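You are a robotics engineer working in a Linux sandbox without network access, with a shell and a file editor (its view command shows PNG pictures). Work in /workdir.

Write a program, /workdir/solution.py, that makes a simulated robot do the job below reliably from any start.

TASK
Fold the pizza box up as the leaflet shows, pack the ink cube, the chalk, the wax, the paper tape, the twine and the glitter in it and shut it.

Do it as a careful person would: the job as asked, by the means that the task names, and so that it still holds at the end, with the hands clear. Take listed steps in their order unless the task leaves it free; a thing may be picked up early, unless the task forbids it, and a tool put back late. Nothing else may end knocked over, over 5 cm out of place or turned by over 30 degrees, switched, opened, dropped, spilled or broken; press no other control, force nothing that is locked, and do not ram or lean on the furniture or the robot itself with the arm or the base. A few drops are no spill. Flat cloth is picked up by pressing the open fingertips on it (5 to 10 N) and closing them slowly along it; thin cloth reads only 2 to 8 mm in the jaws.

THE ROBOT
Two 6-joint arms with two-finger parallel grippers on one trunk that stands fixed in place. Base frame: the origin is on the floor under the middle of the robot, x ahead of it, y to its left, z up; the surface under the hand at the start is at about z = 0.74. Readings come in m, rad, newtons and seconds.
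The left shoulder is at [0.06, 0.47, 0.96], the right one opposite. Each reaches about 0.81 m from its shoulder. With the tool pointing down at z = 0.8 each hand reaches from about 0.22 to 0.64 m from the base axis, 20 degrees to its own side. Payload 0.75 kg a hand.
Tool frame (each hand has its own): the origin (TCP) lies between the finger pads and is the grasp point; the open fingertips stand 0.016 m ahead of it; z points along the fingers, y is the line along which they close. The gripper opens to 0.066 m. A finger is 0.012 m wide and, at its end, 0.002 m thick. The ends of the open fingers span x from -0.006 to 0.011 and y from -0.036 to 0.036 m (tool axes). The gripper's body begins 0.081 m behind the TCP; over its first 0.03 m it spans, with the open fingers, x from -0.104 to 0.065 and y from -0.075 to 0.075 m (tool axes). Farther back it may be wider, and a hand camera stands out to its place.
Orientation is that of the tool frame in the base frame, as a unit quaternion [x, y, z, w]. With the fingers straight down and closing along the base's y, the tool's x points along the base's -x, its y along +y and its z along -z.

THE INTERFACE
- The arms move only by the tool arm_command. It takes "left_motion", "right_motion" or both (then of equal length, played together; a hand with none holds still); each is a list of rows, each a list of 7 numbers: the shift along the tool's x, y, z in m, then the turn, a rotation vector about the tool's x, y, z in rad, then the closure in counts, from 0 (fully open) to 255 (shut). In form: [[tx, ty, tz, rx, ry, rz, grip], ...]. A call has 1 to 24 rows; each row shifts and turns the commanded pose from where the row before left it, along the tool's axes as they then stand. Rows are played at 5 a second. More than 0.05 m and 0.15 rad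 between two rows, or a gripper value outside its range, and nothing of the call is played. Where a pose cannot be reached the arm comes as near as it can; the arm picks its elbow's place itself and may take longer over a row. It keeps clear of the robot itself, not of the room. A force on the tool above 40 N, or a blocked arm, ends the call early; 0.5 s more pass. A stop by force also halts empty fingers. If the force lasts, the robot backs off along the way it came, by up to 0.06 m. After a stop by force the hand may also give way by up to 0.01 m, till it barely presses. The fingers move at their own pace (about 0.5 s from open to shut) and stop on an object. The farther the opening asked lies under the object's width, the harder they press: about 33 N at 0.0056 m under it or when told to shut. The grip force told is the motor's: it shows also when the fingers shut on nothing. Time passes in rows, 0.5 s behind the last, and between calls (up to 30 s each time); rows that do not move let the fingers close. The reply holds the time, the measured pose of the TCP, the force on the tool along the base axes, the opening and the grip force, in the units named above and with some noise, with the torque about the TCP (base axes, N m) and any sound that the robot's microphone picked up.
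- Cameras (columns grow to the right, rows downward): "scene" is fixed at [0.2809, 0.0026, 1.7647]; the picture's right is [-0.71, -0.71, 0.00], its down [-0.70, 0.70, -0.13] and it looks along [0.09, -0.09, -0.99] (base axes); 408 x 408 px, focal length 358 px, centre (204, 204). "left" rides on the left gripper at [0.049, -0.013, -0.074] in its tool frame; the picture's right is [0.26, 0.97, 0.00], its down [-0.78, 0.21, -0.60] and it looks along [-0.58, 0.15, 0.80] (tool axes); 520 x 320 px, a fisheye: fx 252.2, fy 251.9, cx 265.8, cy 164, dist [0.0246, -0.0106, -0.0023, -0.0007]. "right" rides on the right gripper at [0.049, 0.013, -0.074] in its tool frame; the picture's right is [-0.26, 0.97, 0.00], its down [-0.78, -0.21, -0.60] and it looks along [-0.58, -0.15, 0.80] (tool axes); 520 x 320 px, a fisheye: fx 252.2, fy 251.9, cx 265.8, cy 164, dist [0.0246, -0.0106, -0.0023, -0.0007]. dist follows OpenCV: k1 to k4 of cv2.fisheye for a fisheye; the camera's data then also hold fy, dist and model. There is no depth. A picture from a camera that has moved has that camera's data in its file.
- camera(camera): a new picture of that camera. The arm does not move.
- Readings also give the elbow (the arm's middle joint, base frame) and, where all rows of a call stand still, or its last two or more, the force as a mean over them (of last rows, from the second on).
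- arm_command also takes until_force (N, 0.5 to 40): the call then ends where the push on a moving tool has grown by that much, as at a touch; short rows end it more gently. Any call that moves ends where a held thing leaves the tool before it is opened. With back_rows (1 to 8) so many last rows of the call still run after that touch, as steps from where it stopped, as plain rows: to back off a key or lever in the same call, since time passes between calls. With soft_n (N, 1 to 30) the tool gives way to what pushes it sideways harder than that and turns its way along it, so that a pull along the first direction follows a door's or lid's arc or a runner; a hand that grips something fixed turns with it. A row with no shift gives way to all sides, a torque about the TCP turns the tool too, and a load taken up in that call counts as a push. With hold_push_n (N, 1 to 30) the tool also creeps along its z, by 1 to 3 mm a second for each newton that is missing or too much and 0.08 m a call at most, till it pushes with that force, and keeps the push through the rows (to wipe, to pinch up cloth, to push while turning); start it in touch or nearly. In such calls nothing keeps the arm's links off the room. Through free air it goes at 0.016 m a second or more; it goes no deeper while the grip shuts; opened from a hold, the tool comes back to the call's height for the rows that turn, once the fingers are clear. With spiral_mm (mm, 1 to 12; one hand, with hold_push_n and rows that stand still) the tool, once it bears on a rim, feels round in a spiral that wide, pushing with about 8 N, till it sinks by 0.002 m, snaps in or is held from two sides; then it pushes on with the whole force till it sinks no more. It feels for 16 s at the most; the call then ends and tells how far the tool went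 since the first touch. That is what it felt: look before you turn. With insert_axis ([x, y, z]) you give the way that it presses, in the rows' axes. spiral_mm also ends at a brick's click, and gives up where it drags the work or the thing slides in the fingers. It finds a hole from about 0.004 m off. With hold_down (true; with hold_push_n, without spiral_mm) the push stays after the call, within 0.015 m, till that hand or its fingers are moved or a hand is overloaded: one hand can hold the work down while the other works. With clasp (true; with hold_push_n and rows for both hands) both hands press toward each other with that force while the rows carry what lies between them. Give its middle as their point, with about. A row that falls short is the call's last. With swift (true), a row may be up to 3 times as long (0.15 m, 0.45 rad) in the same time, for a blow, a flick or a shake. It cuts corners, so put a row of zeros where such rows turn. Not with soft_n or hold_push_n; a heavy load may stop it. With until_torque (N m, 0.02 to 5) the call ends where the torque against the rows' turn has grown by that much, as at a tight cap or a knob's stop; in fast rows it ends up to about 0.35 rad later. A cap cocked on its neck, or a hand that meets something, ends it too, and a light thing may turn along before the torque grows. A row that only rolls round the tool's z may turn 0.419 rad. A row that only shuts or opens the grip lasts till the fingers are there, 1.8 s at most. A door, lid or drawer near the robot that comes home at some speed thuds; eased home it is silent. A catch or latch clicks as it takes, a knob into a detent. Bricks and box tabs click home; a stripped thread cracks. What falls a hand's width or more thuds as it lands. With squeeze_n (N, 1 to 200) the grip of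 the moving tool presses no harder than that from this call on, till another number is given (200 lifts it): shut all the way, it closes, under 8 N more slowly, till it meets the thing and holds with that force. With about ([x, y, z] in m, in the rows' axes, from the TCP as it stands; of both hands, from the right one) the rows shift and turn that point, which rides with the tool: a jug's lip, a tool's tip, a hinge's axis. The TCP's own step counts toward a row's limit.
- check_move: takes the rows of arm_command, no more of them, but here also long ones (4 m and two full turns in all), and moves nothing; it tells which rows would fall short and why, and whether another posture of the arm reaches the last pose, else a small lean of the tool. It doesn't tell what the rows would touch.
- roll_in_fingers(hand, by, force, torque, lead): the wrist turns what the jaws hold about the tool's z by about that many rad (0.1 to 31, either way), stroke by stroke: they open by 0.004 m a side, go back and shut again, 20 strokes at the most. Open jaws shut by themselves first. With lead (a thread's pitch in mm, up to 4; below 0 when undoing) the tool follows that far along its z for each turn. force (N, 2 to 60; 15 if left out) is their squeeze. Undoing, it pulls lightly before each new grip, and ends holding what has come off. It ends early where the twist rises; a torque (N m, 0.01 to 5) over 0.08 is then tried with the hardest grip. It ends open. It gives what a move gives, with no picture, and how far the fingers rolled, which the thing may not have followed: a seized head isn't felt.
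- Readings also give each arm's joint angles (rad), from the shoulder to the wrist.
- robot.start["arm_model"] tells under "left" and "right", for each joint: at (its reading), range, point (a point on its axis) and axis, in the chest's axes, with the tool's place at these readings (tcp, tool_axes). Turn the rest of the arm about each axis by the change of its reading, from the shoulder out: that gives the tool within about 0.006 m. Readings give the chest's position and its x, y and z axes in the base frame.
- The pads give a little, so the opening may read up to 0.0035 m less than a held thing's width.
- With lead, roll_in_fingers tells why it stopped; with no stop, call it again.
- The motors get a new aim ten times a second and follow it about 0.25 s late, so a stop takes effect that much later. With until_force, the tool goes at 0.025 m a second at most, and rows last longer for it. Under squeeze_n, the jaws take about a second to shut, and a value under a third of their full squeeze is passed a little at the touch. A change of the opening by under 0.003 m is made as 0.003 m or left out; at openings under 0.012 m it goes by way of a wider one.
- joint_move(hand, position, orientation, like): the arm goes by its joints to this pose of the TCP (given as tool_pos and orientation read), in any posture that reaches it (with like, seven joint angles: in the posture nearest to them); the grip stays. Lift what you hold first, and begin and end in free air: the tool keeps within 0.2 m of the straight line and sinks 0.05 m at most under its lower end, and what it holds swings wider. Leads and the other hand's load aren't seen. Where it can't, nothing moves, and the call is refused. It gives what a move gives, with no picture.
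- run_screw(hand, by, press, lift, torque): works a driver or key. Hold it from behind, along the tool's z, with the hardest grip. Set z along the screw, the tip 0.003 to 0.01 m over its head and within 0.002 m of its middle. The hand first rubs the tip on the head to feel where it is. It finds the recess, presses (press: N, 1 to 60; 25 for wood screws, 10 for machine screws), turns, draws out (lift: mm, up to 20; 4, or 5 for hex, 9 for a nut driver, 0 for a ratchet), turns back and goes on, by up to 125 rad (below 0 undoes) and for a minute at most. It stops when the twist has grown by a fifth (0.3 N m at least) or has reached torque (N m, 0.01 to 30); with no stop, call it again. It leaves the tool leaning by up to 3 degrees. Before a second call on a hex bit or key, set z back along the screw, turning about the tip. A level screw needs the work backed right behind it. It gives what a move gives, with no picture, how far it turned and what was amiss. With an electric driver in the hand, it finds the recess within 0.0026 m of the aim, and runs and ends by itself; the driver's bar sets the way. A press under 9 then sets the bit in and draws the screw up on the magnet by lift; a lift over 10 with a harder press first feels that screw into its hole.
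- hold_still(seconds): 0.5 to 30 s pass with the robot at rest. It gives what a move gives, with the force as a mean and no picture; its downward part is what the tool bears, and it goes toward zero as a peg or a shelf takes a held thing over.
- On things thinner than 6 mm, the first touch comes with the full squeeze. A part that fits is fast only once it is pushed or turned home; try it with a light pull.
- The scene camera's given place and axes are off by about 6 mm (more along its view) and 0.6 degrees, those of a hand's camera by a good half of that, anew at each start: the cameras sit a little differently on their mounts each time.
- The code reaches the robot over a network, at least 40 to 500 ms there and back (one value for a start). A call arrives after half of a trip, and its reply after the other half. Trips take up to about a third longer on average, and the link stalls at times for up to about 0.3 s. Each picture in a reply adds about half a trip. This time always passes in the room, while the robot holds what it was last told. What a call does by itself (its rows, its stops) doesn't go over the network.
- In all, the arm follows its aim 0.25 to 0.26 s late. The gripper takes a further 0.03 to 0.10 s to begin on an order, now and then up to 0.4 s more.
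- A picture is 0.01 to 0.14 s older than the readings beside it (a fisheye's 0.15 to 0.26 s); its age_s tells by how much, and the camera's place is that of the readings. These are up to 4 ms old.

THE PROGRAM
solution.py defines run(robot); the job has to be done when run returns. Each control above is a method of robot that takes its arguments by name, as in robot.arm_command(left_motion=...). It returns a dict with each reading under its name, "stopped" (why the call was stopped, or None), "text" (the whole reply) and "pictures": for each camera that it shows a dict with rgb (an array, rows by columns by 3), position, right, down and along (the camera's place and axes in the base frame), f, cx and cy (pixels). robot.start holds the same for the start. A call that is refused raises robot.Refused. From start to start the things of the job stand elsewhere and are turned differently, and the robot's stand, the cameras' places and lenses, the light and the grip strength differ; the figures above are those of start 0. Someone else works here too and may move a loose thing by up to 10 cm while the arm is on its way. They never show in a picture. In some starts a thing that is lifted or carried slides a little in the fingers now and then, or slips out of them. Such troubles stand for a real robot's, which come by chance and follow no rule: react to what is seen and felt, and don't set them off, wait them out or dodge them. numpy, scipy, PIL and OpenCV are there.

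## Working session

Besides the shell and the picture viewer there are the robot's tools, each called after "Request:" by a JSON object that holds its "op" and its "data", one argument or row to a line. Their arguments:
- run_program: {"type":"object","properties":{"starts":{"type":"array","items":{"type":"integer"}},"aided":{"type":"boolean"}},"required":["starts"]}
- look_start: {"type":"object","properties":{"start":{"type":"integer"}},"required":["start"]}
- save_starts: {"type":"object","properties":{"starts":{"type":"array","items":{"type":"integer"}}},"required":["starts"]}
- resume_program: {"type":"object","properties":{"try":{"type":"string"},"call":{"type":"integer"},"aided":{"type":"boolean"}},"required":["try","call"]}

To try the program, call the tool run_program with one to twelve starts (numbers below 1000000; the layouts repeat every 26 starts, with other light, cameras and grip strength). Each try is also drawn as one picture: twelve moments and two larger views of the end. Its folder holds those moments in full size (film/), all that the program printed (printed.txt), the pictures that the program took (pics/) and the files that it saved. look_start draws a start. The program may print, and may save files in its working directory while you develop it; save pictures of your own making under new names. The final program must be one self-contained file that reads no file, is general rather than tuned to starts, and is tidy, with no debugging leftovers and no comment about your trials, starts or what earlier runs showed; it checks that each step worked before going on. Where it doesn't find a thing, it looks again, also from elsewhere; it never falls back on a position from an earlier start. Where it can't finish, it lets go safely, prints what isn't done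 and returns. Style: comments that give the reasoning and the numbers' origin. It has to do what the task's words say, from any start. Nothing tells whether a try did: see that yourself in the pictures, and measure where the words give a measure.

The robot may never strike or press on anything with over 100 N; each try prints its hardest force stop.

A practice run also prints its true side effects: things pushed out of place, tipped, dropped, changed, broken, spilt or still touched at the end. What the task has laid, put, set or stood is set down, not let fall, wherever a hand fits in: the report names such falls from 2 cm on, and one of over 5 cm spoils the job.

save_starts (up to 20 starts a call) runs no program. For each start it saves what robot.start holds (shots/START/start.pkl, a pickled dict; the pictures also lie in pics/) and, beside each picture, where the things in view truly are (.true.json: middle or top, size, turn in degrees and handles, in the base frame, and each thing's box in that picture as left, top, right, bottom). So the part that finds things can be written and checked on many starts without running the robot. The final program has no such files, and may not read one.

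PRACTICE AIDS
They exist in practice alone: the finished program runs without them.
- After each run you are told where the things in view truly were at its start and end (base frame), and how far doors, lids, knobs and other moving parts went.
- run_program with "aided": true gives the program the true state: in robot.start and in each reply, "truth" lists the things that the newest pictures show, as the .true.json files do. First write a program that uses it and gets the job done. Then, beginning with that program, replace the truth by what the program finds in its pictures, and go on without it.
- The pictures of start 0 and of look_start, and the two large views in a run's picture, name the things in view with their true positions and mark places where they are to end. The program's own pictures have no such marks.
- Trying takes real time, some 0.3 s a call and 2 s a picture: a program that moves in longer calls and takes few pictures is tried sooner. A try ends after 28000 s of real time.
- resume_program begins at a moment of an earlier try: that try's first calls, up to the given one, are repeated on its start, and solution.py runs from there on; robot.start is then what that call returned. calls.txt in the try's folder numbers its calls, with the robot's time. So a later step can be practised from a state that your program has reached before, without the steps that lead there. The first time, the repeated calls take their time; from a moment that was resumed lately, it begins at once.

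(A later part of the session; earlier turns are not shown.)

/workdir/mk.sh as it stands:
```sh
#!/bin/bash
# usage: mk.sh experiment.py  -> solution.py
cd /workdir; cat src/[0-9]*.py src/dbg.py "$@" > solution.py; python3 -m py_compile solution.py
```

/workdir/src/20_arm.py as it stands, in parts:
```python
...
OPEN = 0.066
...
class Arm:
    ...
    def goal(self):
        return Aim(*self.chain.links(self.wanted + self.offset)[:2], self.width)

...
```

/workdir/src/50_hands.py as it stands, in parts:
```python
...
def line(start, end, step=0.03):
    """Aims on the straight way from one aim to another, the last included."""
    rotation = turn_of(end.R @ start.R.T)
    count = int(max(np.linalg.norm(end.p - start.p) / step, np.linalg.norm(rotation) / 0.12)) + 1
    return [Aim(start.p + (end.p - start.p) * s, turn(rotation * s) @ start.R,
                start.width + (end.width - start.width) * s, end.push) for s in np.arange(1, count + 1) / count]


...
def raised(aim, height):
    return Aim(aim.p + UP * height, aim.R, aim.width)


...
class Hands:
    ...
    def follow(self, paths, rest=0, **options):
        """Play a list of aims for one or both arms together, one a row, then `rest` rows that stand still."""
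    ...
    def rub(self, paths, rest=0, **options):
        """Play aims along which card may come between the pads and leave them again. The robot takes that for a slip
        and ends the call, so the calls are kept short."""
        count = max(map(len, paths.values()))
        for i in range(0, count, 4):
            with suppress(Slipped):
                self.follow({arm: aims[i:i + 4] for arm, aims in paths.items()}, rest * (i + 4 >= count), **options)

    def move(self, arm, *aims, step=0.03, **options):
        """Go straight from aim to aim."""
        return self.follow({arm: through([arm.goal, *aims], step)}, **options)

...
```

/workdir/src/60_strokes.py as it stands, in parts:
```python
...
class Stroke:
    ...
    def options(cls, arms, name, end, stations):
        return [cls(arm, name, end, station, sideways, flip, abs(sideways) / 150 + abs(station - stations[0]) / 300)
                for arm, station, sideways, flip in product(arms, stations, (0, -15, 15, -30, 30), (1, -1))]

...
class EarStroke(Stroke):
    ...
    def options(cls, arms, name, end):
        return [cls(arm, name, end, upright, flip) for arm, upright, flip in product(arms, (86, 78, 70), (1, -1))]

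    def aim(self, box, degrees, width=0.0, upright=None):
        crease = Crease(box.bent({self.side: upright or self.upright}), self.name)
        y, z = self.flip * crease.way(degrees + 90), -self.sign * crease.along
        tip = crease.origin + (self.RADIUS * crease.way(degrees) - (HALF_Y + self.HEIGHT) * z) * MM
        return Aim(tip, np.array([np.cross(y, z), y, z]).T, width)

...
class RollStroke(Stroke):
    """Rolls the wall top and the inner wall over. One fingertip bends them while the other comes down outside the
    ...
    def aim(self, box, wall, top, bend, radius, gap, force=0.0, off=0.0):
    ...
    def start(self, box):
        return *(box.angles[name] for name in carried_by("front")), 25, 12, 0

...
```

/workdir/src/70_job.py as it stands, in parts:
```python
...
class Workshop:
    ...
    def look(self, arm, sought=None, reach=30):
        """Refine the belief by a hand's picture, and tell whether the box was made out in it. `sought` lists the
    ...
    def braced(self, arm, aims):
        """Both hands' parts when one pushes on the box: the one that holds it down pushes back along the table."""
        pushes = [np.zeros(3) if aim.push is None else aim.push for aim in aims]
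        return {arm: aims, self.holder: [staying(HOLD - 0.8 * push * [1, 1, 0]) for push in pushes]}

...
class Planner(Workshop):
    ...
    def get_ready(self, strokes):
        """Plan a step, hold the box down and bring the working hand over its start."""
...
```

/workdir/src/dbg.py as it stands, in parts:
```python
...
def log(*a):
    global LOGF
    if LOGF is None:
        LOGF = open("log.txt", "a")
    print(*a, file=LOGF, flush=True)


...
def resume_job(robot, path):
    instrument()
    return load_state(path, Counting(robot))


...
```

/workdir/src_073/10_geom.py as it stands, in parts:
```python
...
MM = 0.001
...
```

```bash
cd /workdir && for s in 0 1 3 6 7; do echo "=== $s"; awk '/== .*roll the front/{f=1} f{print} /PRINT roll|== .*wing/{if(f)exit}' runs/077_start$s/log.txt | cut -c1-260; done
```

```text
=== 0
== [195] t=499 cpu=53 roll the front wall over and lock it
      [196] let_go r [ 62. -20.  57.] lag [ 1.  1. -1.] F [11.  9. -7.] o 0 | front=47 top=23 inner=5 fe+=86 be+=86 s-=83 fe-=85 be-=85 [-3.3 -2.5  0.1]
[196] plan front left 0.71 st=55 sw=25 flip=1 up= end=90 [387.  19. -35.] [array([35., 30.,  5.]), array([-44., -17.,  42.])] 1.1s
      [198] travel r [50.  8. 58.] lag [-1.  1. -0.] F [-11. -10.   3.] o 0 | front=47 s+=83 fe+=86 be+=86 s-=83 fe-=85 be-=85 [-3.3 -2.5  0.1]
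[199] look r  True 0.82 err [-2.9 -2.   0.1] front=47/47 s+=83/85 fe+=86/86 be+=86/86 s-=83/83 fe-=85/85 be-=85/85 0.2s
      [200] hold r [34. 33.  6.] lag [-1.  3.  0.] F [-2. -2.  9.] o 0 | front=47 top=23 s+=83 fe+=86 be+=86 s-=83 be-=85 [-2.9 -2.   0.1]
      [201] hold r [34. 34.  5.] lag [ 0.  0. -1.] F [ -8. -10.  27.] o 0 | front=47 top=23 s+=83 fe+=86 be+=86 s-=83 be-=85 [-2.9 -2.   0.1]
      [202] travel l [-123.   48.   98.] lag [ 0. -2.  0.] F [-6.  5.  2.] o 0 | front=47 top=23 inner=5 s+=83 fe+=86 be+=86 s-=83 be-=85 [-3.9 -2.   0.1]
[204] look l  True 0.94 err [-3.6 -1.8  0. ] front=47/47 top=23/24 inner=5/3 s+=83/84 fe+=86/86 be+=86/86 s-=83/83 be-=85/85 0.2s
      [205] roll_front l [-125.   49.   58.] lag [-1. -1. -0.] F [ 1. -1.  4.] o 0 | front=47 top=23 inner=5 s+=83 fe+=86 be+=86 s-=83 be-=85 [-3.6 -1.8  0. ]
      [206] roll_front l [-77.  49.  71.] lag [ 1. -1.  0.] F [ 8. -7. -4.] o 0 r [34. 34.  5.] lag [ 0.  1. -0.] F [-3. -5. 20.] o 0 | front=73 top=27 inner=6 s+=83 fe+=86 be+=86 s-=83 be-=85 [-3.6 -1.8  0. ]
      [207] roll_front l [-65.  49.  54.] lag [ 4. -1.  0.] F [ 2. -1.  8.] o 45 r [34. 34.  5.] lag [ 0.  1. -1.] F [ 6.  5. 18.] o 0 | front=91 top=44 inner=12 s+=83 fe+=94 be+=86 s-=83 be-=85 [-3.6 -1.8  0. ]
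      [208] roll_front l [-62.  49.  49.] lag [ 2. -1.  0.] F [-2.  3.  8.] o 45 r [34. 34.  5.] lag [ 0.  1. -1.] F [-1. -3. 18.] o 0 | front=91 top=52 inner=14 s+=83 fe+=96 be+=86 s-=83 be-=85 [-3.6 -1.8  0. ]
      [209] roll_front l [-59.  49.  43.] lag [ 2. -1.  1.] F [-2.  2.  8.] o 45 r [34. 34.  5.] lag [-0.  1. -0.] F [ 7.  5. 20.] o 0 | front=91 top=62 inner=14 s+=84 fe+=98 be+=86 s-=84 be-=85 [-3.6 -1.8  0. ]
      [210] roll_front l [-60.  49.  34.] lag [-0. -1. -2.] F [-3.  4.  8.] o 45 r [34. 34.  5.] lag [ 0.  0. -0.] F [-6. -5. 20.] o 0 | front=88 top=80 inner=16 s+=87 fe+=97 be+=86 s-=87 be-=85 [-2.6 -1.8  0. ]
      [211] roll_front l [-61.  50.  29.] lag [-2. -1. -2.] F [-3.  4.  7.] o 43 r [34. 34.  5.] lag [ 0.  1. -1.] F [-3.  0. 22.] o 0 | front=86 top=95 inner=16 s+=90 fe+=89 be+=86 s-=90 be-=85 [-3.6 -1.8  0. ]
      [212] roll_front l [-60.  50.  28.] lag [ 1. -1.  0.] F [-3.  2.  7.] o 36 r [34. 34.  5.] lag [ 0.  1. -0.] F [ 5.  8. 19.] o 0 | front=87 top=98 inner=21 s+=90 fe+=89 be+=86 s-=90 be-=85 [-3.6 -1.8  0. ]
      [213] roll_front l [-58.  49.  30.] lag [ 3. -1.  4.] F [-3.  2.  8.] o 31 r [34. 34.  5.] lag [ 0.  1. -1.] F [ 3.  5. 21.] o 0 | front=87 top=98 inner=24 s+=90 fe+=89 be+=86 s-=90 be-=85 [-3.6 -1.8  0. ]
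      [214] roll_front l [-60.  49.  27.] lag [ 6. -1.  7.] F [-1.  1.  7.] o 23 r [34. 34.  5.] lag [ 0.  1. -0.] F [ 6.  8. 18.] o 0 | front=88 top=98 inner=42 s+=90 fe+=89 be+=86 s-=90 be-=85 [-2.6 -1.8  0. ]
      [215] let_go r [49. 10. 56.] lag [-0.  0. -3.] F [11. 11. -6.] o 0 | front=88 top=98 inner=50 s+=90 fe+=89 be+=86 s-=90 be-=85 [-2.6 -1.8  0. ]
      [217] travel r [-45. -16.  61.] lag [-2.  1. -2.] F [ -2. -10.   4.] o 0 | front=88 top=98 inner=57 s+=90 fe+=89 be+=86 s-=90 fe-=89 be-=85 [-2.6 -1.8  0. ]
      [218] latch r [-45. -18.  36.] lag [-2. -1. -6.] F [ -4. -12.   7.] o 0 | front=88 top=97 inner=59 s+=90 fe+=89 be+=86 s-=90 fe-=89 be-=85 [-2.6 -1.8  0. ]
      [219] latch r [-45. -18.  35.] lag [-0. -0. -1.] F [-6. -7. 22.] o 0 | front=88 top=97 inner=60 s+=90 fe+=89 be+=86 s-=90 fe-=89 be-=85 [-2.6 -1.8  0. ]
      [220] latch r [-45. -18.  35.] lag [-0.  0. -1.] F [-5. -6. 24.] o 0 | front=88 top=97 inner=60 s+=90 fe+=89 be+=86 s-=90 fe-=89 be-=85 [-2.6 -1.8  0. ]
      [221] latch r [-45. -18.  35.] lag [ 0.  0. -1.] F [ -7. -14.  30.] o 0 | front=88 top=97 inner=60 s+=90 fe+=89 be+=86 s-=90 fe-=89 be-=85 [-2.6 -1.8  0. ]
      [222] latch r [-45. -18.  35.] lag [ 0. -0. -1.] F [ -8. -13.  33.] o 0 | front=88 top=97 inner=60 s+=90 fe+=89 be+=86 s-=90 fe-=89 be-=85 [-2.6 -1.8  0. ]
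      [223] latch r [-45. -18.  35.] lag [ 0. -0. -1.] F [-6. -3. 34.] o 0 | front=88 top=97 inner=60 s+=90 fe+=89 be+=86 s-=90 fe-=89 be-=85 [-2.6 -1.8  0. ]
      [224] latch r [-45. -18.  35.] lag [ 0. -0. -1.] F [ -7. -14.  36.] o 0 | front=88 top=97 inner=60 s+=90 fe+=89 be+=86 s-=90 fe-=89 be-=85 [-2.6 -1.8  0. ]
      [225] latch l [-63.  50.  24.] lag [ 3. -1.  4.] F [-1.  2.  6.] o 20 | front=88 top=98 inner=56 s+=90 fe+=89 be+=86 s-=90 fe-=89 be-=85 [-2.6 -1.8  0. ]
      [226] latch r [-45. -18.  35.] lag [ 1.  0. -1.] F [ -7. -11.  36.] o 0 | front=89 top=98 inner=56 s+=90 fe+=90 be+=86 s-=90 fe-=90 be-=85 [-3.6 -2.8  0. ]
      [227] latch r [-69. -38.  85.] lag [-0. -0. -2.] F [ 4. 14. -7.] o 0 | front=89 top=97 inner=55 s+=90 fe+=90 be+=86 s-=90 fe-=90 [-3.6 -3.8 -1. ]
      [228] roll_front l [-65.  51.  82.] lag [1. 1. 1.] F [ 1. -3. -7.] o 66 | front=52 top=58 inner=33 s+=84 fe+=86 be+=86 s-=84 fe-=85 be-=85 [  0.4 -12.8   0. ]
[229] look l ['front', 'top', 'inner'] True 0.97 err [-3.7 -3.4  0.4] front=52/52 top=58/65 inner=33/24 s+=84/84 fe+=86/86 be+=86/86 s-=84/83 fe-=85/85 be-=85/85 1.1s
PRINT roll the front wall over and lock it: not as it should be yet
=== 1
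== [226] t=618 cpu=68 roll the front wall over and lock it
[226] plan front right 0.90 st=-45 sw=-25 flip=1 up= end=90 [424.  88.   2.] [array([35., 30.,  5.]), array([-45.,  45.,  45.])] 1.4s
      [227] travel l [37. 56. 57.] lag [ 3. -2. -1.] F [-9.  6.  4.] o 0 | front=50 top=12 s+=83 fe+=85 be+=86 be-=85 [ 2.9  0.8 -0.6]
[228] look l  True 0.89 err [ 3.   0.8 -0.5] front=50/43 top=12/27 inner=0/-2 s+=83/83 fe+=85/85 be+=86/87 be-=85/86 0.3s
      [229] hold l [36. 25.  5.] lag [ 1. -5.  0.] F [-10.   6.  12.] o 0 | front=50 top=12 s+=83 fe+=85 be+=86 s-=84 be-=85 [ 2.   1.8 -0.5]
      [230] hold l [37. 24.  5.] lag [ 1. -1. -0.] F [-6.  7. 30.] o 0 | front=50 top=12 s+=83 fe+=85 be+=86 s-=84 be-=85 [ 1.   2.8 -0.5]
      [232] travel r [-131.  -37.   91.] lag [-3.  3. -1.] F [ -6. -10.   2.] o 0 | top=12 s+=83 fe+=85 be+=86 fe-=87 be-=85 [1.  2.8 0.5]
[234] look r  True 0.97 err [1.1 3.  0.5] front=50/43 top=12/27 inner=0/-2 s+=83/83 fe+=85/85 be+=86/87 fe-=87/86 be-=85/86 0.2s
      [235] roll_front r [-131.  -39.   54.] lag [-3.  1.  1.] F [2. 2. 4.] o 0 | front=50 top=12 s+=83 fe+=85 be+=86 fe-=87 be-=85 [0.1 4.  0.5]
      [236] roll_front r [-79. -42.  71.] lag [ 1. -1.  1.] F [ 4.  7. -3.] o 0 l [38. 23.  5.] lag [ 2. -2. -0.] F [ 0.  1. 20.] o 0 | front=78 top=17 inner=3 s+=83 fe+=87 be+=86 fe-=87 be-=85 [0.1 4.  0.5]
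      [237] roll_front r [-68. -41.  53.] lag [ 1. -0. -1.] F [-0.  2.  8.] o 44 l [38. 23.  5.] lag [ 2. -2. -0.] F [ 1.  1. 20.] o 0 | front=92 top=40 inner=11 s+=82 be+=86 s-=83 fe-=105 be-=85 [0.1 4.  0.5]
      [238] roll_front r [-64. -41.  47.] lag [ 0. -1. -1.] F [-5. -7.  9.] o 45 l [38. 23.  5.] lag [ 2. -2. -0.] F [ 2.  0. 20.] o 0 | front=92 top=53 inner=11 s+=82 be+=86 s-=83 fe-=105 be-=85 [0.1 4.  0.5]
      [239] roll_front r [-61. -41.  41.] lag [-0. -1. -1.] F [ -6. -10.  10.] o 45 l [38. 23.  5.] lag [ 2. -2. -0.] F [ 0.  1. 21.] o 0 | front=92 top=64 inner=14 s+=82 be+=86 s-=82 fe-=105 be-=85 [0.1 4.  0.5]
      [240] roll_front r [-61. -40.  36.] lag [-1.  0.  0.] F [ -8. -14.  13.] o 45 l [38. 23.  5.] lag [ 2. -2. -1.] F [-3.  0. 20.] o 0 | front=92 top=62 inner=30 s+=83 be+=86 s-=83 fe-=104 be-=85 [0.1 4.  0.5]
      [241] roll_front r [-60. -39.  32.] lag [-1.  1.  1.] F [ -5. -12.  13.] o 43 l [38. 23.  5.] lag [ 2. -2. -1.] F [-1. -1. 21.] o 0 | front=92 top=53 inner=54 s+=83 be+=86 s-=84 fe-=101 be-=85 [0.1 4.  0.5]
      [242] roll_front r [-65. -39.  26.] lag [-4.  1. -3.] F [ -6. -11.   7.] o 37 l [38. 23.  5.] lag [ 2. -2. -1.] F [-2.  0. 22.] o 0 | front=86 top=75 inner=59 s+=86 be+=86 s-=86 fe-=89 be-=85 [0.1 3.  0.5]
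      [243] roll_front r [-62. -39.  29.] lag [-0.  2.  3.] F [ -5. -11.   5.] o 31 l [38. 23.  5.] lag [ 2. -2. -0.] F [ 3. -2. 21.] o 0 | front=86 top=76 inner=59 s+=87 be+=86 s-=87 fe-=89 be-=85 [0.1 4.  0.5]
      [244] roll_front r [-61. -39.  25.] lag [5. 2. 5.] F [-2. -4.  7.] o 19 l [38. 23.  5.] lag [ 2. -2. -0.] F [ 4. -3. 20.] o 0 | front=88 top=84 inner=70 s+=88 be+=86 s-=88 fe-=90 be-=85 [0.1 3.  0.5]
      [245] let_go l [36. 51. 56.] lag [ 2. -2. -3.] F [10. -5. -6.] o 0 | front=88 top=84 inner=70 s+=88 fe+=90 be+=86 s-=88 fe-=90 [0.1 3.  0.5]
      [248] travel l [-45.  43.  62.] lag [ 0. -3. -3.] F [-3.  4.  6.] o 0 | front=88 top=88 inner=74 s+=89 fe+=89 be+=86 s-=89 fe-=89 be-=85 [0.1 3.  0.5]
      [249] latch l [-44.  43.  41.] lag [ 0. -2. -4.] F [-5.  6. 10.] o 0 | front=88 top=88 inner=74 s+=89 fe+=89 be+=86 s-=89 fe-=89 be-=85 [-0.9  3.   0.5]
      [250] latch l [-43.  43.  41.] lag [ 2. -1. -0.] F [-11.  11.  25.] o 0 | front=88 top=88 inner=74 s+=89 fe+=89 be+=86 s-=89 fe-=89 be-=85 [-1.9  4.   0.5]
      [251] latch l [-43.  43.  41.] lag [ 2. -1. -0.] F [-8.  8. 28.] o 0 | front=88 top=88 inner=74 s+=89 fe+=89 be+=86 s-=89 fe-=89 be-=85 [-1.9  4.   0.5]
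      [252] latch l [-42.  43.  41.] lag [ 2. -1. -0.] F [-12.  10.  31.] o 0 | front=88 top=88 inner=74 s+=89 fe+=89 be+=86 s-=89 fe-=89 be-=85 [-1.9  4.   0.5]
      [253] latch l [-42.  43.  41.] lag [ 2. -1. -1.] F [-12.  12.  34.] o 0 | front=88 top=88 inner=74 s+=89 fe+=89 be+=86 s-=89 fe-=89 be-=85 [-1.9  4.   0.5]
   !! call 254 arm_command stopped: stopped in row 3 (left hand): the force on the tool passed its limit at 40 N (the readings are from after the stop); the commanded pose is now the mea
      [255] latch r [-60. -38.  25.] lag [ 0. -0.  0.] F [0. 1. 1.] o 20 | front=87 top=79 inner=74 s+=88 fe+=89 be+=86 s-=88 fe-=89 be-=85 [-0.9  4.   0.5]
      [256] latch l [-41.  43.  40.] lag [-1.  1. -4.] F [-2. -2. 24.] o 0 | front=88 top=91 inner=61 s+=89 fe+=89 be+=86 s-=89 fe-=89 be-=85 [-0.9  3.   0.5]
      [257] latch l [-68.  66.  83.] lag [ 0.  2. -6.] F [  5.  -4. -10.] o 0 | front=88 top=91 inner=60 s+=89 fe+=89 s-=89 fe-=89 be-=85 [-0.9  3.   0.5]
      [258] roll_front r [-61. -39.  81.] lag [-1. -1. -3.] F [-1. -0. -6.] o 66 | front=53 top=53 inner=44 s+=84 fe+=85 be+=86 s-=84 fe-=87 be-=85 [5.1 6.  0.5]
[259] look r ['front', 'top', 'inner'] True 0.87 err [1.  4.2 0.1] front=53/52 top=53/50 inner=44/48 s+=84/83 fe+=85/85 s-=84/83 fe-=87/86 be-=85/86 1.7s
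PRINT roll the front wall over and lock it: not as it should be yet
=== 3
== [246] t=622 cpu=66 roll the front wall over and lock it
      [247] let_go r [ 66. -16.  54.] lag [ 2.  6. -5.] F [10. 10. -6.] o 0 | front=50 top=20 inner=2 fe+=85 be+=85 s-=82 be-=84 [-2.9 -1.  -0.3]
[247] plan front left 0.57 st=55 sw=15 flip=1 up= end=90 [398.  10. -37.] [array([ 10., -30.,   4.]), array([-44., -17.,  42.])] 1.3s
      [249] travel r [ 27. -49.  52.] lag [ 1.  4. -5.] F [ 6.  4. -6.] o 0 | front=50 top=20 inner=2 be+=85 s-=82 fe-=85 be-=84 [-2.9 -1.  -0.3]
[250] look r  True 0.86 err [-2.4 -0.5 -0.2] front=50/48 top=20/23 inner=2/2 be+=85/85 s-=82/83 fe-=85/84 be-=84/85 0.2s
      [251] hold r [ 10. -24.   3.] lag [ 0.  6. -1.] F [-4. -4. 11.] o 0 | front=50 top=20 s+=84 be+=85 s-=82 fe-=85 be-=84 [-3.4 -1.5 -0.2]
      [252] hold r [ 10. -20.   2.] lag [ 0.  4. -0.] F [-11. -13.  33.] o 0 | front=49 top=20 s+=84 be+=85 s-=82 fe-=85 be-=84 [-5.4 -5.5 -0.2]
      [253] travel l [-125.   51.   95.] lag [-1.  1. -2.] F [-8.  7.  2.] o 0 | front=49 top=20 inner=2 fe+=85 s-=82 fe-=85 be-=84 [-6.4 -5.5 -0.2]
[255] look l  True 0.89 err [-5.7 -4.2 -0.3] front=49/48 top=20/23 inner=2/2 fe+=85/85 s-=82/83 fe-=85/84 be-=84/84 0.2s
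      [256] roll_front l [-125.   51.   55.] lag [-1.  1. -1.] F [ 2. -2.  4.] o 0 | front=49 top=20 inner=2 fe+=85 s-=82 fe-=85 be-=84 [-5.7 -4.2 -0.3]
      [257] roll_front l [-78.  52.  68.] lag [-1.  2. -2.] F [  9. -10.  -5.] o 0 r [ 11. -20.   3.] lag [ 0.  5. -0.] F [-5. -6. 21.] o 0 | front=75 top=24 inner=3 fe+=87 s-=82 fe-=86 be-=84 [-5.7 -4.2 -0.3]
      [258] roll_front l [-67.  52.  52.] lag [ 1.  2. -1.] F [ 1. -2.  7.] o 44 r [ 11. -20.   3.] lag [ 0.  5. -0.] F [-1. -2. 21.] o 0 | front=91 top=43 inner=10 fe+=98 s-=82 fe-=97 be-=84 [-5.7 -4.2 -0.3]
      [259] roll_front l [-63.  52.  46.] lag [ 0.  2. -2.] F [-5.  5.  8.] o 45 r [ 11. -20.   3.] lag [ 0.  5. -0.] F [-2. -4. 22.] o 0 | front=92 top=55 inner=11 s+=83 fe+=100 s-=82 be-=84 [-5.7 -4.2 -0.3]
      [260] roll_front l [-61.  52.  39.] lag [ 0.  2. -3.] F [-6.  6.  9.] o 45 r [ 11. -20.   2.] lag [ 0.  5. -0.] F [ 4.  2. 23.] o 0 | front=92 top=67 inner=14 s+=83 fe+=102 s-=83 be-=84 [-5.7 -4.2 -0.3]
      [261] roll_front l [-60.  52.  34.] lag [-0.  2. -1.] F [-4.  6. 14.] o 44 r [ 11. -20.   2.] lag [ 0.  5. -0.] F [ 4.  5. 23.] o 0 | front=92 top=66 inner=28 s+=84 fe+=101 s-=84 be-=84 [-5.7 -4.2 -0.3]
      [262] roll_front l [-62.  51.  24.] lag [-3.  2. -6.] F [-5.  5.  8.] o 42 r [ 11. -20.   2.] lag [ 0.  5. -0.] F [-2.  0. 24.] o 0 | front=90 top=72 inner=51 s+=86 fe+=94 s-=86 be-=84 [-5.7 -4.2 -0.3]
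      [263] roll_front l [-63.  52.  23.] lag [-3.  2. -4.] F [-5.  6.  6.] o 36 r [ 11. -20.   2.] lag [ 0.  5. -0.] F [-4. -1. 24.] o 0 | front=87 top=84 inner=50 s+=88 fe+=90 s-=88 be-=84 [-5.7 -4.2 -0.3]
      [264] roll_front l [-60.  52.  25.] lag [ 1.  2. -1.] F [-6.  5.  6.] o 29 r [ 11. -20.   2.] lag [ 0.  5. -0.] F [-0.  2. 23.] o 0 | front=86 top=86 inner=49 s+=89 fe+=89 s-=89 be-=84 [-5.7 -4.2 -0.3]
      [265] roll_front l [-63.  51.  22.] lag [3. 1. 2.] F [-8.  6.  6.] o 18 r [ 11. -20.   3.] lag [ 0.  5. -0.] F [-3. -2. 21.] o 0 | front=88 top=94 inner=64 s+=89 fe+=90 s-=89 be-=84 [-5.7 -4.2 -0.3]
      [266] let_go r [ 29. -44.  51.] lag [ 3.  4. -4.] F [ 8.  8. -7.] o 0 | front=88 top=94 inner=64 s+=90 fe+=90 s-=90 be-=84 [-5.7 -4.2 -0.3]
      [268] travel r [-44. -14.  59.] lag [-1.  3. -3.] F [ -3. -10.   3.] o 0 | front=88 top=94 inner=64 s+=90 fe+=89 be+=85 s-=90 fe-=89 [-5.7 -4.2 -0.3]
      [269] latch r [-44. -13.  37.] lag [-1.  4. -5.] F [-4. -5. 10.] o 0 | front=88 top=94 inner=64 s+=90 fe+=89 be+=85 s-=90 fe-=89 [-5.7 -4.2 -0.3]
      [270] latch r [-44.  -9.  36.] lag [ 1.  4. -0.] F [ -6. -13.  23.] o 0 | front=88 top=94 inner=64 s+=90 fe+=89 s-=90 fe-=89 [-8.7 -7.2 -0.3]
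      [271] latch r [-44.  -9.  36.] lag [ 1.  4. -1.] F [ -8. -17.  29.] o 0 | front=88 top=94 inner=64 s+=90 fe+=89 s-=90 fe-=89 [-8.7 -7.2 -0.3]
      [272] latch r [-44.  -9.  36.] lag [ 1.  4. -1.] F [ -8. -14.  31.] o 0 | front=88 top=94 inner=64 s+=90 fe+=89 s-=90 fe-=89 [-8.7 -7.2 -0.3]
      [273] latch r [-44.  -9.  36.] lag [ 1.  4. -1.] F [-10. -18.  32.] o 0 | front=88 top=94 inner=64 s+=90 fe+=89 s-=90 fe-=89 [-8.7 -7.2 -0.3]
      [274] latch r [-44.  -9.  36.] lag [ 1.  4. -1.] F [-7. -2. 34.] o 0 | front=88 top=94 inner=64 s+=90 fe+=89 s-=90 fe-=89 [-8.7 -7.2 -0.3]
      [275] latch r [-44.  -9.  36.] lag [ 1.  4. -1.] F [ -8. -14.  36.] o 0 | front=88 top=95 inner=64 s+=90 fe+=89 s-=90 fe-=89 [-8.7 -7.2 -0.3]
      [276] latch l [-62.  54.  20.] lag [4. 4. 1.] F [ 2. -0.  4.] o 20 | front=88 top=95 inner=63 s+=90 fe+=89 s-=90 fe-=89 [-8.7 -7.2 -0.3]
      [277] latch r [-44.  -9.  36.] lag [ 1.  4. -1.] F [ -8. -11.  35.] o 0 | front=88 top=95 inner=63 s+=90 fe+=89 s-=90 fe-=89 [-8.7 -7.2 -0.3]
      [278] latch r [-68. -28.  81.] lag [-0.  5. -6.] F [ 4. 14. -7.] o 0 | front=88 top=96 inner=58 s+=90 fe+=89 s-=90 fe-=89 [-9.7 -9.2 -0.3]
      [279] roll_front l [-65.  53.  77.] lag [ 1.  3. -2.] F [ 3. -3. -7.] o 66 | front=53 top=56 inner=36 s+=85 fe+=85 be+=85 s-=84 fe-=85 [ -4.7 -15.2  -1.3]
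[280] look l ['front', 'top', 'inner'] True 0.85 err [-6.  -3.9 -0.5] front=53/54 top=56/65 inner=36/24 s+=85/85 fe+=85/85 be+=85/85 s-=84/83 fe-=85/84 1.1s
PRINT roll the front wall over and lock it: not as it should be yet
=== 6
== [217] t=514 cpu=55 roll the front wall over and lock it
      [218] let_go r [ 46. -36.  51.] lag [ 3.  1. -1.] F [ 8.  7. -7.] o 0 | front=50 top=25 fe+=85 s-=83 fe-=84 be-=85 [ 3.  -4.3  0.1]
[218] slide [382. -44.   5.] by [  0. -60.   0.]
      [220] travel l [ 1. 90. 76.] lag [ 1. -0.  1.] F [  9. -12.  -4.] o 66 | front=50 top=25 s+=81 fe+=85 be+=85 [ 3.  -4.3  0.1]
[222] look l  True 0.99 err [ 2.6 -2.5 -0.1] front=50/49 top=25/27 s+=81/82 fe+=85/85 be+=85/85 0.2s
      [223] slide l [-1. 91. 24.] lag [-1.  1. -1.] F [ 2. -3.  3.] o 30 | front=50 top=25 s+=81 fe+=85 be+=85 [ 2.6 -2.5 -0.1]
      [224] slide l [-2. 92. 23.] lag [-2.  2. -2.] F [-3.  4.  4.] o 2 | front=50 top=25 s+=81 fe+=85 be+=85 [ 2.6 -4.5 -0.1]
      [225] slide l [-5. 28. 27.] lag [ 1. -1.  1.] F [-11.  15.   2.] o 2 | front=50 top=25 s+=80 fe+=85 be+=85 be-=85 [-1.4 59.5 -1.1]
      [226] slide l [ 0. 89. 27.] lag [ 0. -1.  1.] F [-8. 11.  2.] o 30 | front=50 top=25 s+=80 fe+=85 be+=85 be-=85 [-1.  -2.3 -0.9]
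      [227] slide l [-0. 90. 78.] lag [-0. -0.  3.] F [ 1. -1. -6.] o 66 | front=50 top=25 s+=80 fe+=85 be+=85 fe-=84 [-1.  -2.3 -0.9]
[228] look l  True 0.99 err [ 1.5 -2.2 -0.9] front=50/49 top=25/27 s+=80/82 fe+=85/85 be+=85/85 fe-=84/84 0.2s
[228] plan front left 1.07 st=55 sw=25 flip=-1 up= end=90 [ 385. -104.    5.] [array([ 35., -30.,   4.]), array([-46., -26.,  45.])] 9.3s
      [230] travel r [ 33. -43.  60.] lag [ 3.  2. -1.] F [-7. -6.  3.] o 0 | front=50 top=25 be+=85 s-=83 fe-=84 be-=85 [ 1.5 -2.2 -0.9]
[231] look r  True 0.86 err [ 3.  -1.6 -0.6] front=50/49 top=25/27 be+=85/85 s-=83/84 fe-=84/84 be-=85/85 0.2s
      [232] hold r [ 39. -28.   4.] lag [4. 2. 0.] F [-7. -6. 11.] o 0 | front=50 s+=80 be+=85 s-=83 fe-=84 be-=85 [ 3.  -1.6 -0.6]
      [233] hold r [ 40. -28.   3.] lag [ 0.  0. -0.] F [-12. -11.  32.] o 0 | front=50 s+=80 be+=85 s-=83 fe-=84 be-=85 [ 2.  -1.6 -0.6]
      [235] travel l [-122.   47.  101.] lag [-1. -3.  1.] F [-4. 10.  2.] o 0 | top=25 fe+=85 be+=85 s-=83 fe-=84 be-=85 [ 2.  -2.6 -0.6]
[237] look l  True 0.79 err [ 2.1 -2.6 -0.6] front=50/50 top=25/25 fe+=85/85 be+=85/85 s-=83/84 fe-=84/84 0.2s
      [238] roll_front l [-120.   51.   61.] lag [1. 0. 1.] F [1. 1. 4.] o 0 | front=50 top=25 fe+=85 be+=85 s-=83 fe-=84 [ 2.1 -2.6 -0.6]
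      [239] roll_front l [-71.  52.  73.] lag [4. 2. 2.] F [  6. -13.  -4.] o 0 r [ 40. -27.   3.] lag [ 1.  1. -0.] F [ 4.  2. 23.] o 0 | front=76 top=29 inner=2 s+=80 fe+=86 be+=85 s-=82 [ 2.1 -2.6 -0.6]
      [240] roll_front l [-62.  53.  53.] lag [ 6.  3. -1.] F [ 1. -2.  7.] o 44 r [ 40. -27.   3.] lag [ 1.  1. -0.] F [ 4.  1. 24.] o 0 | front=92 top=48 inner=8 s+=80 fe+=98 be+=85 s-=82 [ 2.1 -2.6 -0.6]
      [241] roll_front l [-59.  53.  47.] lag [ 5.  3. -1.] F [-5.  9.  8.] o 44 r [ 40. -27.   3.] lag [ 1.  1. -0.] F [ 3.  2. 23.] o 0 | front=92 top=56 inner=10 s+=81 fe+=101 be+=85 s-=82 [ 2.1 -2.6 -0.6]
      [242] roll_front l [-57.  53.  42.] lag [ 4.  3. -0.] F [-5. 10.  9.] o 44 r [ 41. -27.   3.] lag [ 1.  1. -0.] F [-3. -2. 23.] o 0 | front=92 top=62 inner=15 s+=82 fe+=103 be+=85 s-=82 [ 2.1 -2.6 -0.6]
      [243] roll_front l [-56.  53.  35.] lag [ 4.  3. -1.] F [-4. 12. 13.] o 45 r [ 41. -27.   3.] lag [ 1.  1. -0.] F [-6. -4. 21.] o 0 | front=92 top=58 inner=34 s+=82 fe+=102 be+=85 s-=82 [ 2.1 -2.6 -0.6]
      [244] roll_front l [-57.  53.  27.] lag [ 2.  3. -3.] F [-1.  8.  9.] o 41 r [ 41. -27.   3.] lag [ 1.  1. -0.] F [-6. -3. 22.] o 0 | front=90 top=57 inner=58 s+=83 fe+=95 be+=85 s-=83 [ 1.1 -2.6 -0.6]
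      [245] roll_front l [-60.  52.  26.] lag [ 0.  1. -2.] F [-2. 12.  7.] o 36 r [ 41. -27.   3.] lag [ 1.  1. -0.] F [-6. -2. 20.] o 0 | front=87 top=59 inner=68 s+=84 fe+=90 be+=85 s-=84 [ 1.1 -2.6 -0.6]
      [246] roll_front l [-58.  51.  28.] lag [3. 0. 2.] F [-2. 10.  6.] o 30 r [ 41. -27.   3.] lag [ 1.  1. -0.] F [-1. -0. 21.] o 0 | front=86 top=61 inner=71 s+=84 fe+=89 be+=85 s-=84 [ 1.1 -2.6 -0.6]
      [247] roll_front l [-60.  50.  26.] lag [ 6. -0.  6.] F [-2.  6.  7.] o 21 r [ 41. -28.   3.] lag [ 1.  1. -0.] F [-2. -1. 20.] o 0 | front=88 top=58 inner=91 s+=85 fe+=89 be+=85 s-=85 [ 1.1 -2.6 -0.6]
      [248] let_go r [ 37. -42.  61.] lag [ 3.  1. -1.] F [ 9.  8. -6.] o 0 | front=88 top=58 inner=99 s+=86 fe+=89 s-=86 fe-=89 [ 1.1 -1.6 -0.6]
      [250] travel r [-44. -25.  62.] lag [ 3.  1. -3.] F [2. 2. 4.] o 0 | front=90 top=56 inner=120 s+=87 fe+=90 be+=85 s-=87 fe-=90 [ 0.1 -1.6 -1.6]
      [251] latch r [-44. -25.  44.] lag [ 2.  1. -1.] F [-5. -5. 14.] o 0 | front=91 top=57 inner=120 s+=87 fe+=90 be+=85 s-=87 fe-=90 [ 0.1 -1.6 -1.6]
      [252] latch r [-43. -24.  43.] lag [ 1.  0. -1.] F [ -9. -10.  24.] o 0 | front=91 top=62 inner=117 s+=87 fe+=90 be+=85 s-=87 fe-=90 [-0.9 -1.6 -1.6]
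      [253] latch r [-43. -24.  43.] lag [ 2.  0. -1.] F [-9. -7. 26.] o 0 | front=91 top=68 inner=112 s+=88 fe+=90 be+=85 s-=88 fe-=90 [-0.9 -2.6 -1.6]
      [254] latch r [-42. -25.  42.] lag [ 2.  0. -2.] F [-7. -4. 26.] o 0 | front=91 top=71 inner=109 s+=88 fe+=90 be+=85 s-=88 fe-=90 [-0.9 -2.6 -1.6]
      [255] latch r [-42. -25.  42.] lag [ 3.  0. -2.] F [-6. -3. 29.] o 0 | front=91 top=77 inner=103 s+=88 fe+=90 be+=85 s-=88 fe-=90 [-0.9 -2.6 -1.6]
   !! call 256 heard click, click
      [256] latch r [-42. -25.  41.] lag [ 3.  0. -3.] F [-5. -1. 30.] o 0 | front=91 top=80 inner=101 s+=88 fe+=90 be+=85 s-=88 fe-=90 [-0.9 -2.6 -1.6]
      [257] latch l [-63.  48.  23.] lag [ 3. -2.  3.] F [-0.  1.  3.] o 20 | front=91 top=81 inner=98 s+=88 fe+=90 be+=85 s-=88 fe-=90 [-0.9 -2.6 -1.6]
      [258] latch r [-41. -25.  41.] lag [ 3.  0. -3.] F [-4. -1. 30.] o 0 | front=91 top=82 inner=97 s+=89 fe+=90 be+=85 s-=89 fe-=90 [-0.9 -2.6 -1.6]
      [259] latch r [-62. -52.  87.] lag [ 2.  2. -2.] F [  4.   4. -11.] o 0 | front=89 top=82 inner=96 s+=89 fe+=90 be+=85 s-=89 fe-=90 [-0.9 -2.6 -1.6]
      [260] roll_front l [-65.  52.  81.] lag [1. 2. 1.] F [ 3. -5. -6.] o 66 | front=89 top=82 inner=96 s+=89 fe+=90 be+=85 s-=89 fe-=90 [-0.9 -2.6 -1.6]
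[261] look l ['front', 'top', 'inner'] True 0.99 err [ 2.3 -3.9 -0.7] front=89/89 top=82/89 inner=96/89 s+=89/88 fe+=90/89 be+=85/85 s-=89/89 fe-=90/89 1.7s
== [261] t=610 cpu=67 fold the left wing up
=== 7
== [283] t=663 cpu=68 roll the front wall over and lock it
      [284] let_go r [  5. -45.  49.] lag [ 1. -1.  1.] F [ 6.  5. -8.] o 0 | front=44 top=28 fe+=85 be+=85 s-=81 fe-=84 [-6.9  8.5  0.9]
[284] slide [378. -92.  -4.] by [0. 0. 8.]
      [286] travel l [ 0. 90. 75.] lag [0. 1. 0.] F [-8. 12.  1.] o 65 | front=44 top=28 s+=83 fe+=85 be+=85 fe-=84 [-6.9  8.5  0.9]
[288] look l  True 0.98 err [-7.4  8.   0.8] front=44/43 top=28/25 inner=1/4 s+=83/84 fe+=85/85 be+=85/85 be-=86/86 0.2s
      [289] slide l [-1. 89. 25.] lag [-1.  0. -1.] F [ 2. -2.  4.] o 30 | front=44 top=28 s+=83 fe+=85 be+=85 fe-=84 [-7.4  8.   0.8]
      [290] slide l [-3. 90. 22.] lag [-3.  1. -4.] F [-8.  9.  2.] o 2 | front=44 top=28 s+=84 fe+=85 be+=85 fe-=84 [-6.4  6.   0.8]
      [291] slide l [-12.  89.  25.] lag [ 1.  0. -0.] F [ 12. -16.  -6.] o 2 | front=44 top=28 s+=83 fe+=85 be+=85 fe-=84 [-10.4   5.   -7.2]
      [292] slide l [ 0. 89. 25.] lag [ 0.  0. -0.] F [ 10. -12.  -5.] o 30 | front=44 top=28 s+=83 fe+=85 be+=85 fe-=84 [-9.9  5.5  0.9]
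      [293] slide l [-0. 88. 76.] lag [-0. -1.  1.] F [-0. -1. -5.] o 66 | front=44 top=28 s+=83 fe+=85 be+=85 fe-=84 [-9.9  5.5  0.9]
[294] look l  True 0.98 err [-7.4  7.4  0.6] front=44/44 top=28/25 inner=1/4 s+=83/83 fe+=85/85 be+=85/85 fe-=84/83 0.2s
[294] plan front left 1.05 st=55 sw=25 flip=-1 up= end=90 [381. -91.   4.] [array([ 35., -30.,   4.]), array([-46., -41.,  44.])] 14.4s
      [296] travel r [ 28. -56.  58.] lag [0. 1. 1.] F [-7. -4.  2.] o 0 | front=44 top=28 be+=85 s-=81 fe-=84 be-=86 [-7.4  7.4  0.6]
[297] look r  True 0.87 err [-7.2  6.9  0.7] front=44/44 top=28/25 inner=1/4 be+=85/85 s-=81/81 fe-=84/83 be-=86/86 0.2s
      [298] hold r [ 36. -30.   3.] lag [ 1.  0. -1.] F [ 2. -0.  7.] o 0 | front=44 s+=83 be+=85 s-=81 fe-=84 be-=86 [-7.2  6.9  0.7]
      [299] hold r [ 36. -30.   3.] lag [ 0. -0. -0.] F [-3. -3. 20.] o 0 | front=44 s+=83 be+=85 s-=81 fe-=84 be-=86 [-7.2  6.9  0.7]
      [300] travel l [-129.   50.   95.] lag [-3. -0. -0.] F [-4. 11.  2.] o 0 | top=28 fe+=85 be+=85 s-=81 fe-=84 be-=86 [-7.2  6.9  0.7]
[302] look l  True 0.96 err [-7.2  6.8  0.8] top=28/24 inner=1/4 fe+=85/85 be+=85/85 s-=81/81 fe-=84/83 be-=86/86 0.2s
      [303] roll_front l [-125.   51.   57.] lag [0. 1. 1.] F [ 1. -2.  4.] o 0 | front=44 top=28 fe+=85 s-=81 fe-=84 be-=86 [-7.2  6.8  0.8]
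      [304] roll_front l [-76.  53.  71.] lag [3. 2. 0.] F [ 4. -8. -3.] o 0 r [ 36. -30.   3.] lag [ 0. -0. -0.] F [ 1.  2. 16.] o 0 | front=71 top=34 inner=2 s+=83 fe+=86 s-=81 be-=86 [-7.2  6.8  0.8]
      [305] roll_front l [-64.  53.  54.] lag [ 4.  3. -0.] F [ 1. -4.  7.] o 45 r [ 36. -30.   3.] lag [ 0. -0. -0.] F [ 2.  2. 15.] o 0 | front=89 top=52 inner=7 s+=83 fe+=93 s-=81 be-=86 [-7.2  6.8  0.8]
      [306] roll_front l [-59.  53.  47.] lag [ 5.  3. -2.] F [-3.  7.  8.] o 45 r [ 36. -30.   3.] lag [ 0. -0. -0.] F [ 0.  1. 15.] o 0 | front=91 top=59 inner=10 s+=83 fe+=98 s-=82 be-=86 [-7.2  6.8  0.8]
      [307] roll_front l [-57.  53.  40.] lag [ 4.  3. -3.] F [-3.  7. 10.] o 45 r [ 36. -30.   3.] lag [ 0. -0. -0.] F [-0.  1. 15.] o 0 | front=91 top=69 inner=14 s+=84 fe+=100 s-=84 be-=86 [-7.2  6.8  0.8]
      [308] roll_front l [-57.  53.  35.] lag [ 3.  2. -1.] F [-3. 11. 11.] o 45 r [ 36. -30.   3.] lag [ 0. -0. -0.] F [ 2.  3. 15.] o 0 | front=91 top=70 inner=25 s+=85 fe+=100 s-=85 be-=86 [-7.2  6.8  0.8]
      [309] roll_front l [-61.  53.  24.] lag [-1.  3. -7.] F [0. 6. 7.] o 41 r [ 36. -30.   3.] lag [ 0. -1. -0.] F [-1.  1. 18.] o 0 | front=86 top=88 inner=36 s+=88 fe+=89 s-=88 be-=86 [-7.2  6.8  0.8]
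      [310] roll_front l [-62.  53.  23.] lag [-2.  3. -5.] F [-4. 11.  6.] o 38 r [ 36. -30.   3.] lag [ 0. -1. -0.] F [-2.  1. 18.] o 0 | front=87 top=93 inner=36 s+=89 fe+=89 s-=89 be-=86 [-7.2  6.8  0.8]
      [311] roll_front l [-60.  53.  26.] lag [ 1.  2. -1.] F [-4. 12.  7.] o 32 r [ 36. -30.   3.] lag [-0. -0. -0.] F [ 4.  4. 16.] o 0 | front=87 top=94 inner=36 s+=89 fe+=89 s-=89 be-=86 [-7.2  6.8  0.8]
      [312] roll_front l [-62.  51.  24.] lag [4. 1. 4.] F [-4.  8.  8.] o 22 r [ 36. -30.   3.] lag [ 0. -1. -0.] F [ 2.  1. 16.] o 0 | front=88 top=98 inner=49 s+=90 fe+=90 s-=90 be-=86 [-7.2  6.8  0.8]
      [313] let_go r [ 30. -57.  56.] lag [ 1.  0. -1.] F [ 7.  5. -6.] o 0 | front=88 top=98 inner=53 s+=90 fe+=89 s-=90 fe-=89 be-=86 [-7.2  8.8  0.8]
      [315] travel r [-47. -42.  65.] lag [ 0. -1.  2.] F [ 1. -0.  3.] o 0 | front=88 top=98 inner=59 s+=90 fe+=89 s-=90 fe-=89 be-=86 [-8.2  9.8 -0.2]
      [316] latch r [-47. -44.  40.] lag [-0. -3. -3.] F [0. 0. 6.] o 0 | front=88 top=98 inner=59 s+=90 fe+=89 s-=90 fe-=89 be-=86 [-8.2  9.8 -0.2]
      [317] latch r [-47. -45.  38.] lag [-1. -1. -2.] F [-6. -3. 12.] o 0 | front=88 top=97 inner=60 s+=90 fe+=89 s-=90 fe-=89 be-=86 [-8.2  9.8 -0.2]
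      [318] latch r [-47. -45.  38.] lag [-0. -1. -3.] F [-8. -5. 18.] o 0 | front=88 top=97 inner=60 s+=90 fe+=89 s-=90 fe-=89 be-=86 [-8.2  9.8 -0.2]
      [319] latch r [-47. -45.  37.] lag [-0. -1. -3.] F [-7. -4. 24.] o 0 | front=88 top=97 inner=60 s+=90 fe+=89 s-=90 fe-=89 be-=86 [-8.2  9.8 -0.2]
      [320] latch r [-47. -45.  37.] lag [-0. -1. -3.] F [-6. -2. 32.] o 0 | front=88 top=97 inner=60 s+=90 fe+=89 s-=90 fe-=89 be-=86 [-8.2  9.8 -0.2]
      [321] latch r [-47. -45.  37.] lag [-0. -1. -3.] F [-4. -1. 30.] o 0 | front=88 top=97 inner=60 s+=90 fe+=89 s-=90 fe-=89 be-=86 [-8.2  9.8 -0.2]
      [322] latch r [-47. -45.  37.] lag [-0. -1. -3.] F [-8. -3. 29.] o 0 | front=88 top=97 inner=60 s+=90 fe+=89 s-=90 fe-=89 be-=86 [-8.2  9.8 -0.2]
      [323] latch r [-47. -45.  37.] lag [-0. -1. -3.] F [-5. -0. 36.] o 0 | front=88 top=97 inner=60 s+=90 fe+=89 s-=90 fe-=89 be-=86 [-8.2  9.8 -0.2]
      [324] latch l [-62.  48.  23.] lag [ 4. -3.  3.] F [-1.  1.  4.] o 20 | front=89 top=97 inner=53 s+=90 fe+=90 s-=90 fe-=90 be-=86 [-8.2  9.8 -0.2]
      [325] latch r [-46. -45.  37.] lag [ 1. -1. -3.] F [-5. -0. 28.] o 0 | front=89 top=98 inner=53 s+=90 fe+=90 s-=90 fe-=90 be-=86 [-8.2  9.8 -0.2]
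      [326] latch r [-66. -70.  88.] lag [ 0.  0. -1.] F [ 4.  4. -9.] o 0 | front=89 top=97 inner=53 s+=90 fe+=90 be+=84 s-=90 fe-=90 [-8.2  9.8 -0.2]
      [327] roll_front l [-65.  52.  79.] lag [ 1.  1. -1.] F [ 0. -0. -7.] o 66 | front=52 top=57 inner=33 s+=84 fe+=85 be+=84 s-=82 fe-=84 [-1.2  7.8 -0.2]
[328] look l ['front', 'top', 'inner'] True 0.84 err [-9.2  6.   1. ] front=52/56 top=57/50 inner=33/34 s+=84/83 fe+=85/85 be+=84/85 s-=82/81 fe-=84/83 1.6s
PRINT roll the front wall over and lock it: not as it should be yet
```

```bash
cd /workdir && ls ex | tail -30 && ls runs/077_start0 | grep -v cam | head -30 && cat > ex/r1.py <<'EOF'


def run(robot):
    job = resume_job(robot, "/workdir/runs/077_start0/at0195.pkl")
    self = job
    hands, plan = self.hands, self.get_ready(RollStroke.options(self.arms))
    stroke, arm, box = plan.stroke, plan.stroke.arm, self.box
    path, hands.heard = np.vstack([stroke.start(box), stroke.PATH]), ""
    hands.move(arm, stroke.aim(box, *path[0], off=0.016), step=0.015)
    for a, b in zip(path, path[1:]):
        hands.rub(self.braced(arm, [stroke.aim(box, *node) for node in np.linspace(a, b, 9)[1:]]))
    shut = stroke.aim(box, *stroke.SHUT)._replace(width=0.0)
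    with suppress(Slipped):
        hands.follow(self.braced(arm, [aim._replace(width=0.0) for aim in line(arm.goal, shut, 0.002)]), rest=8, squeeze_n=9)
    for sq in (9, 15, 20, 26, 33, 200):
        log("squeeze", sq)
        hands.rub({arm: [shut]}, rest=8, squeeze_n=sq)
    for h in (1, 2, 3, 4, 5, 6):
        log("raise", h)
        hands.rub({arm: [raised(shut, h * MM)]}, rest=3)
    hands.rub({arm: [arm.goal._replace(width=0.03)]}, rest=3)
    hands.move(arm, raised(arm.goal._replace(width=OPEN), 0.06), rest=1)
    self.look(arm)
EOF
./mk.sh ex/r1.py
```

```text
c0.py
d1.py
e1.py
e2.py
e3.py
e4.py
f1.py
f10.py
f11.py
f12.py
f2.py
f3.py
f4.py
f5.py
f6.py
f7.py
f8.py
f9.py
g1.py
g2.py
g3.py
g4.py
g5.py
g6.py
g7.py
k.py
p1.py
s1.py
at0000.pkl
at0026.pkl
at0054.pkl
at0086.pkl
at0103.pkl
at0119.pkl
at0136.pkl
at0154.pkl
at0195.pkl
calls.txt
film
film.png
log.txt
pics
printed.txt
solution.py
```

Request:
{"op": "resume_program", "data": {
  "try": "077_start0",
  "call": 195,
  "aided": true
}}

```text
start 0: the program ran to its end; ended at 565 s after 34 calls; force stops 0; side effects: kit box is still touched; picture: runs/078_start0/film.png
truly, at the start (base frame, m): pizza box middle [0.36, -0.014, 0.741], turned -94.0 degrees; ink cube middle [0.562, 0.249, 0.757], turned 103.0 degrees; pizza box inside top [0.361, -0.014, 0.743], turned -94.0 degrees; chalk middle [0.491, 0.226, 0.757], turned 108.0 degrees; wax middle [0.42, 0.203, 0.757], turned 113.0 degrees; paper tape middle [0.436, -0.245, 0.757], turned 116.0 degrees; twine middle [0.372, -0.283, 0.757], turned 121.0 degrees; glitter middle [0.307, -0.321, 0.757], turned 126.0 degrees; pizza box right side middle [0.353, -0.12, 0.741], turned to 0.0 degrees (shut 90.0, open 0.0); pizza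 box right back ear middle [0.441, -0.125, 0.741], turned to 0.0 degrees (shut 90.0, open 0.0); second narrow board middle [0.372, -0.283, 0.744], turned 121.0 degrees; pizza box right front ear middle [0.263, -0.114, 0.741], turned to 0.0 degrees (shut 90.0, open 0.0); pizza box right lid wing middle [0.528, -0.121, 0.741], turned to 0.0 degrees (shut 90.0, open 0.0); pizza box back wall middle [0.448, -0.02, 0.741], turned to -0.0 degrees (shut 90.0, open 0.0); pizza box left side middle [0.366, 0.092, 0.741], turned to 0.0 degrees (shut 90.0, open 0.0); pizza box left front ear middle [0.277, 0.097, 0.741], turned to 0.0 degrees (shut 90.0, open 0.0)
truly, at the end (base frame, m): pizza box middle [0.39, 0.021, 0.741], turned -125.0 degrees; ink cube middle [0.562, 0.249, 0.757], turned 103.0 degrees; pizza box inside top [0.392, 0.02, 0.743], turned -125.0 degrees; chalk middle [0.491, 0.226, 0.757], turned 108.0 degrees; wax middle [0.42, 0.203, 0.757], turned 113.0 degrees; paper tape middle [0.436, -0.245, 0.757], turned 116.0 degrees; twine middle [0.372, -0.283, 0.757], turned 121.0 degrees; pizza box left back ear middle [0.483, 0.037, 0.763], turned to 85.8 degrees (shut 90.0, open 0.0); pizza box back wall middle [0.463, -0.03, 0.742], turned to 0.3 degrees (shut 90.0, open 0.0); pizza box left front ear middle [0.372, 0.112, 0.763], turned to 85.6 degrees (shut 90.0, open 0.0); pizza box left side middle [0.441, 0.093, 0.761], turned to 84.1 degrees (shut 90.0, open 0.0); pizza box inner wall middle [0.329, 0.063, 0.789], turned to 37.7 degrees (shut 90.0, open 0.0); pizza box wall top middle [0.315, 0.073, 0.776], turned to 57.4 degrees (shut 90.0, open 0.0); pizza box right back ear middle [0.408, -0.073, 0.763], turned to 84.8 degrees (shut 90.0, open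 0.0); pizza box front wall middle [0.324, 0.067, 0.757], turned to 52.1 degrees (shut 90.0, open 0.0); pizza box right side middle [0.34, -0.052, 0.761], turned to 83.6 degrees (shut 90.0, open 0.0)
truly, parts that move: pizza box right side turns from 90 (shut) to 0 (open) degrees: 0 at the start, 0 to 146 on the way, 83.6 at the end; pizza box right back ear turns from 90 (shut) to 0 (open) degrees: 0 at the start, -27.9 to 150.8 on the way, 84.8 at the end; pizza box right front ear turns from 90 (shut) to 0 (open) degrees: 0 at the start, -27.9 to 150.4 on the way, 85.2 at the end; pizza box right lid wing turns from 90 (shut) to 0 (open) degrees: 0 at the start, 0 to 0 on the way, 0 at the end; pizza box back wall turns from 90 (shut) to 0 (open) degrees: -0 at the start, -0.1 to 0.7 on the way, 0.3 at the end; pizza box left side turns from 90 (shut) to 0 (open) degrees: 0 at the start, 0 to 147.3 on the way, 84.1 at the end; pizza box left front ear turns from 90 (shut) to 0 (open) degrees: 0 at the start, -31.1 to 151.3 on the way, 85.6 at the end; pizza box front wall turns from 90 (shut) to 0 (open) degrees: -0 at the start, -0 to 91.2 on the way, 52.1 at the end
```

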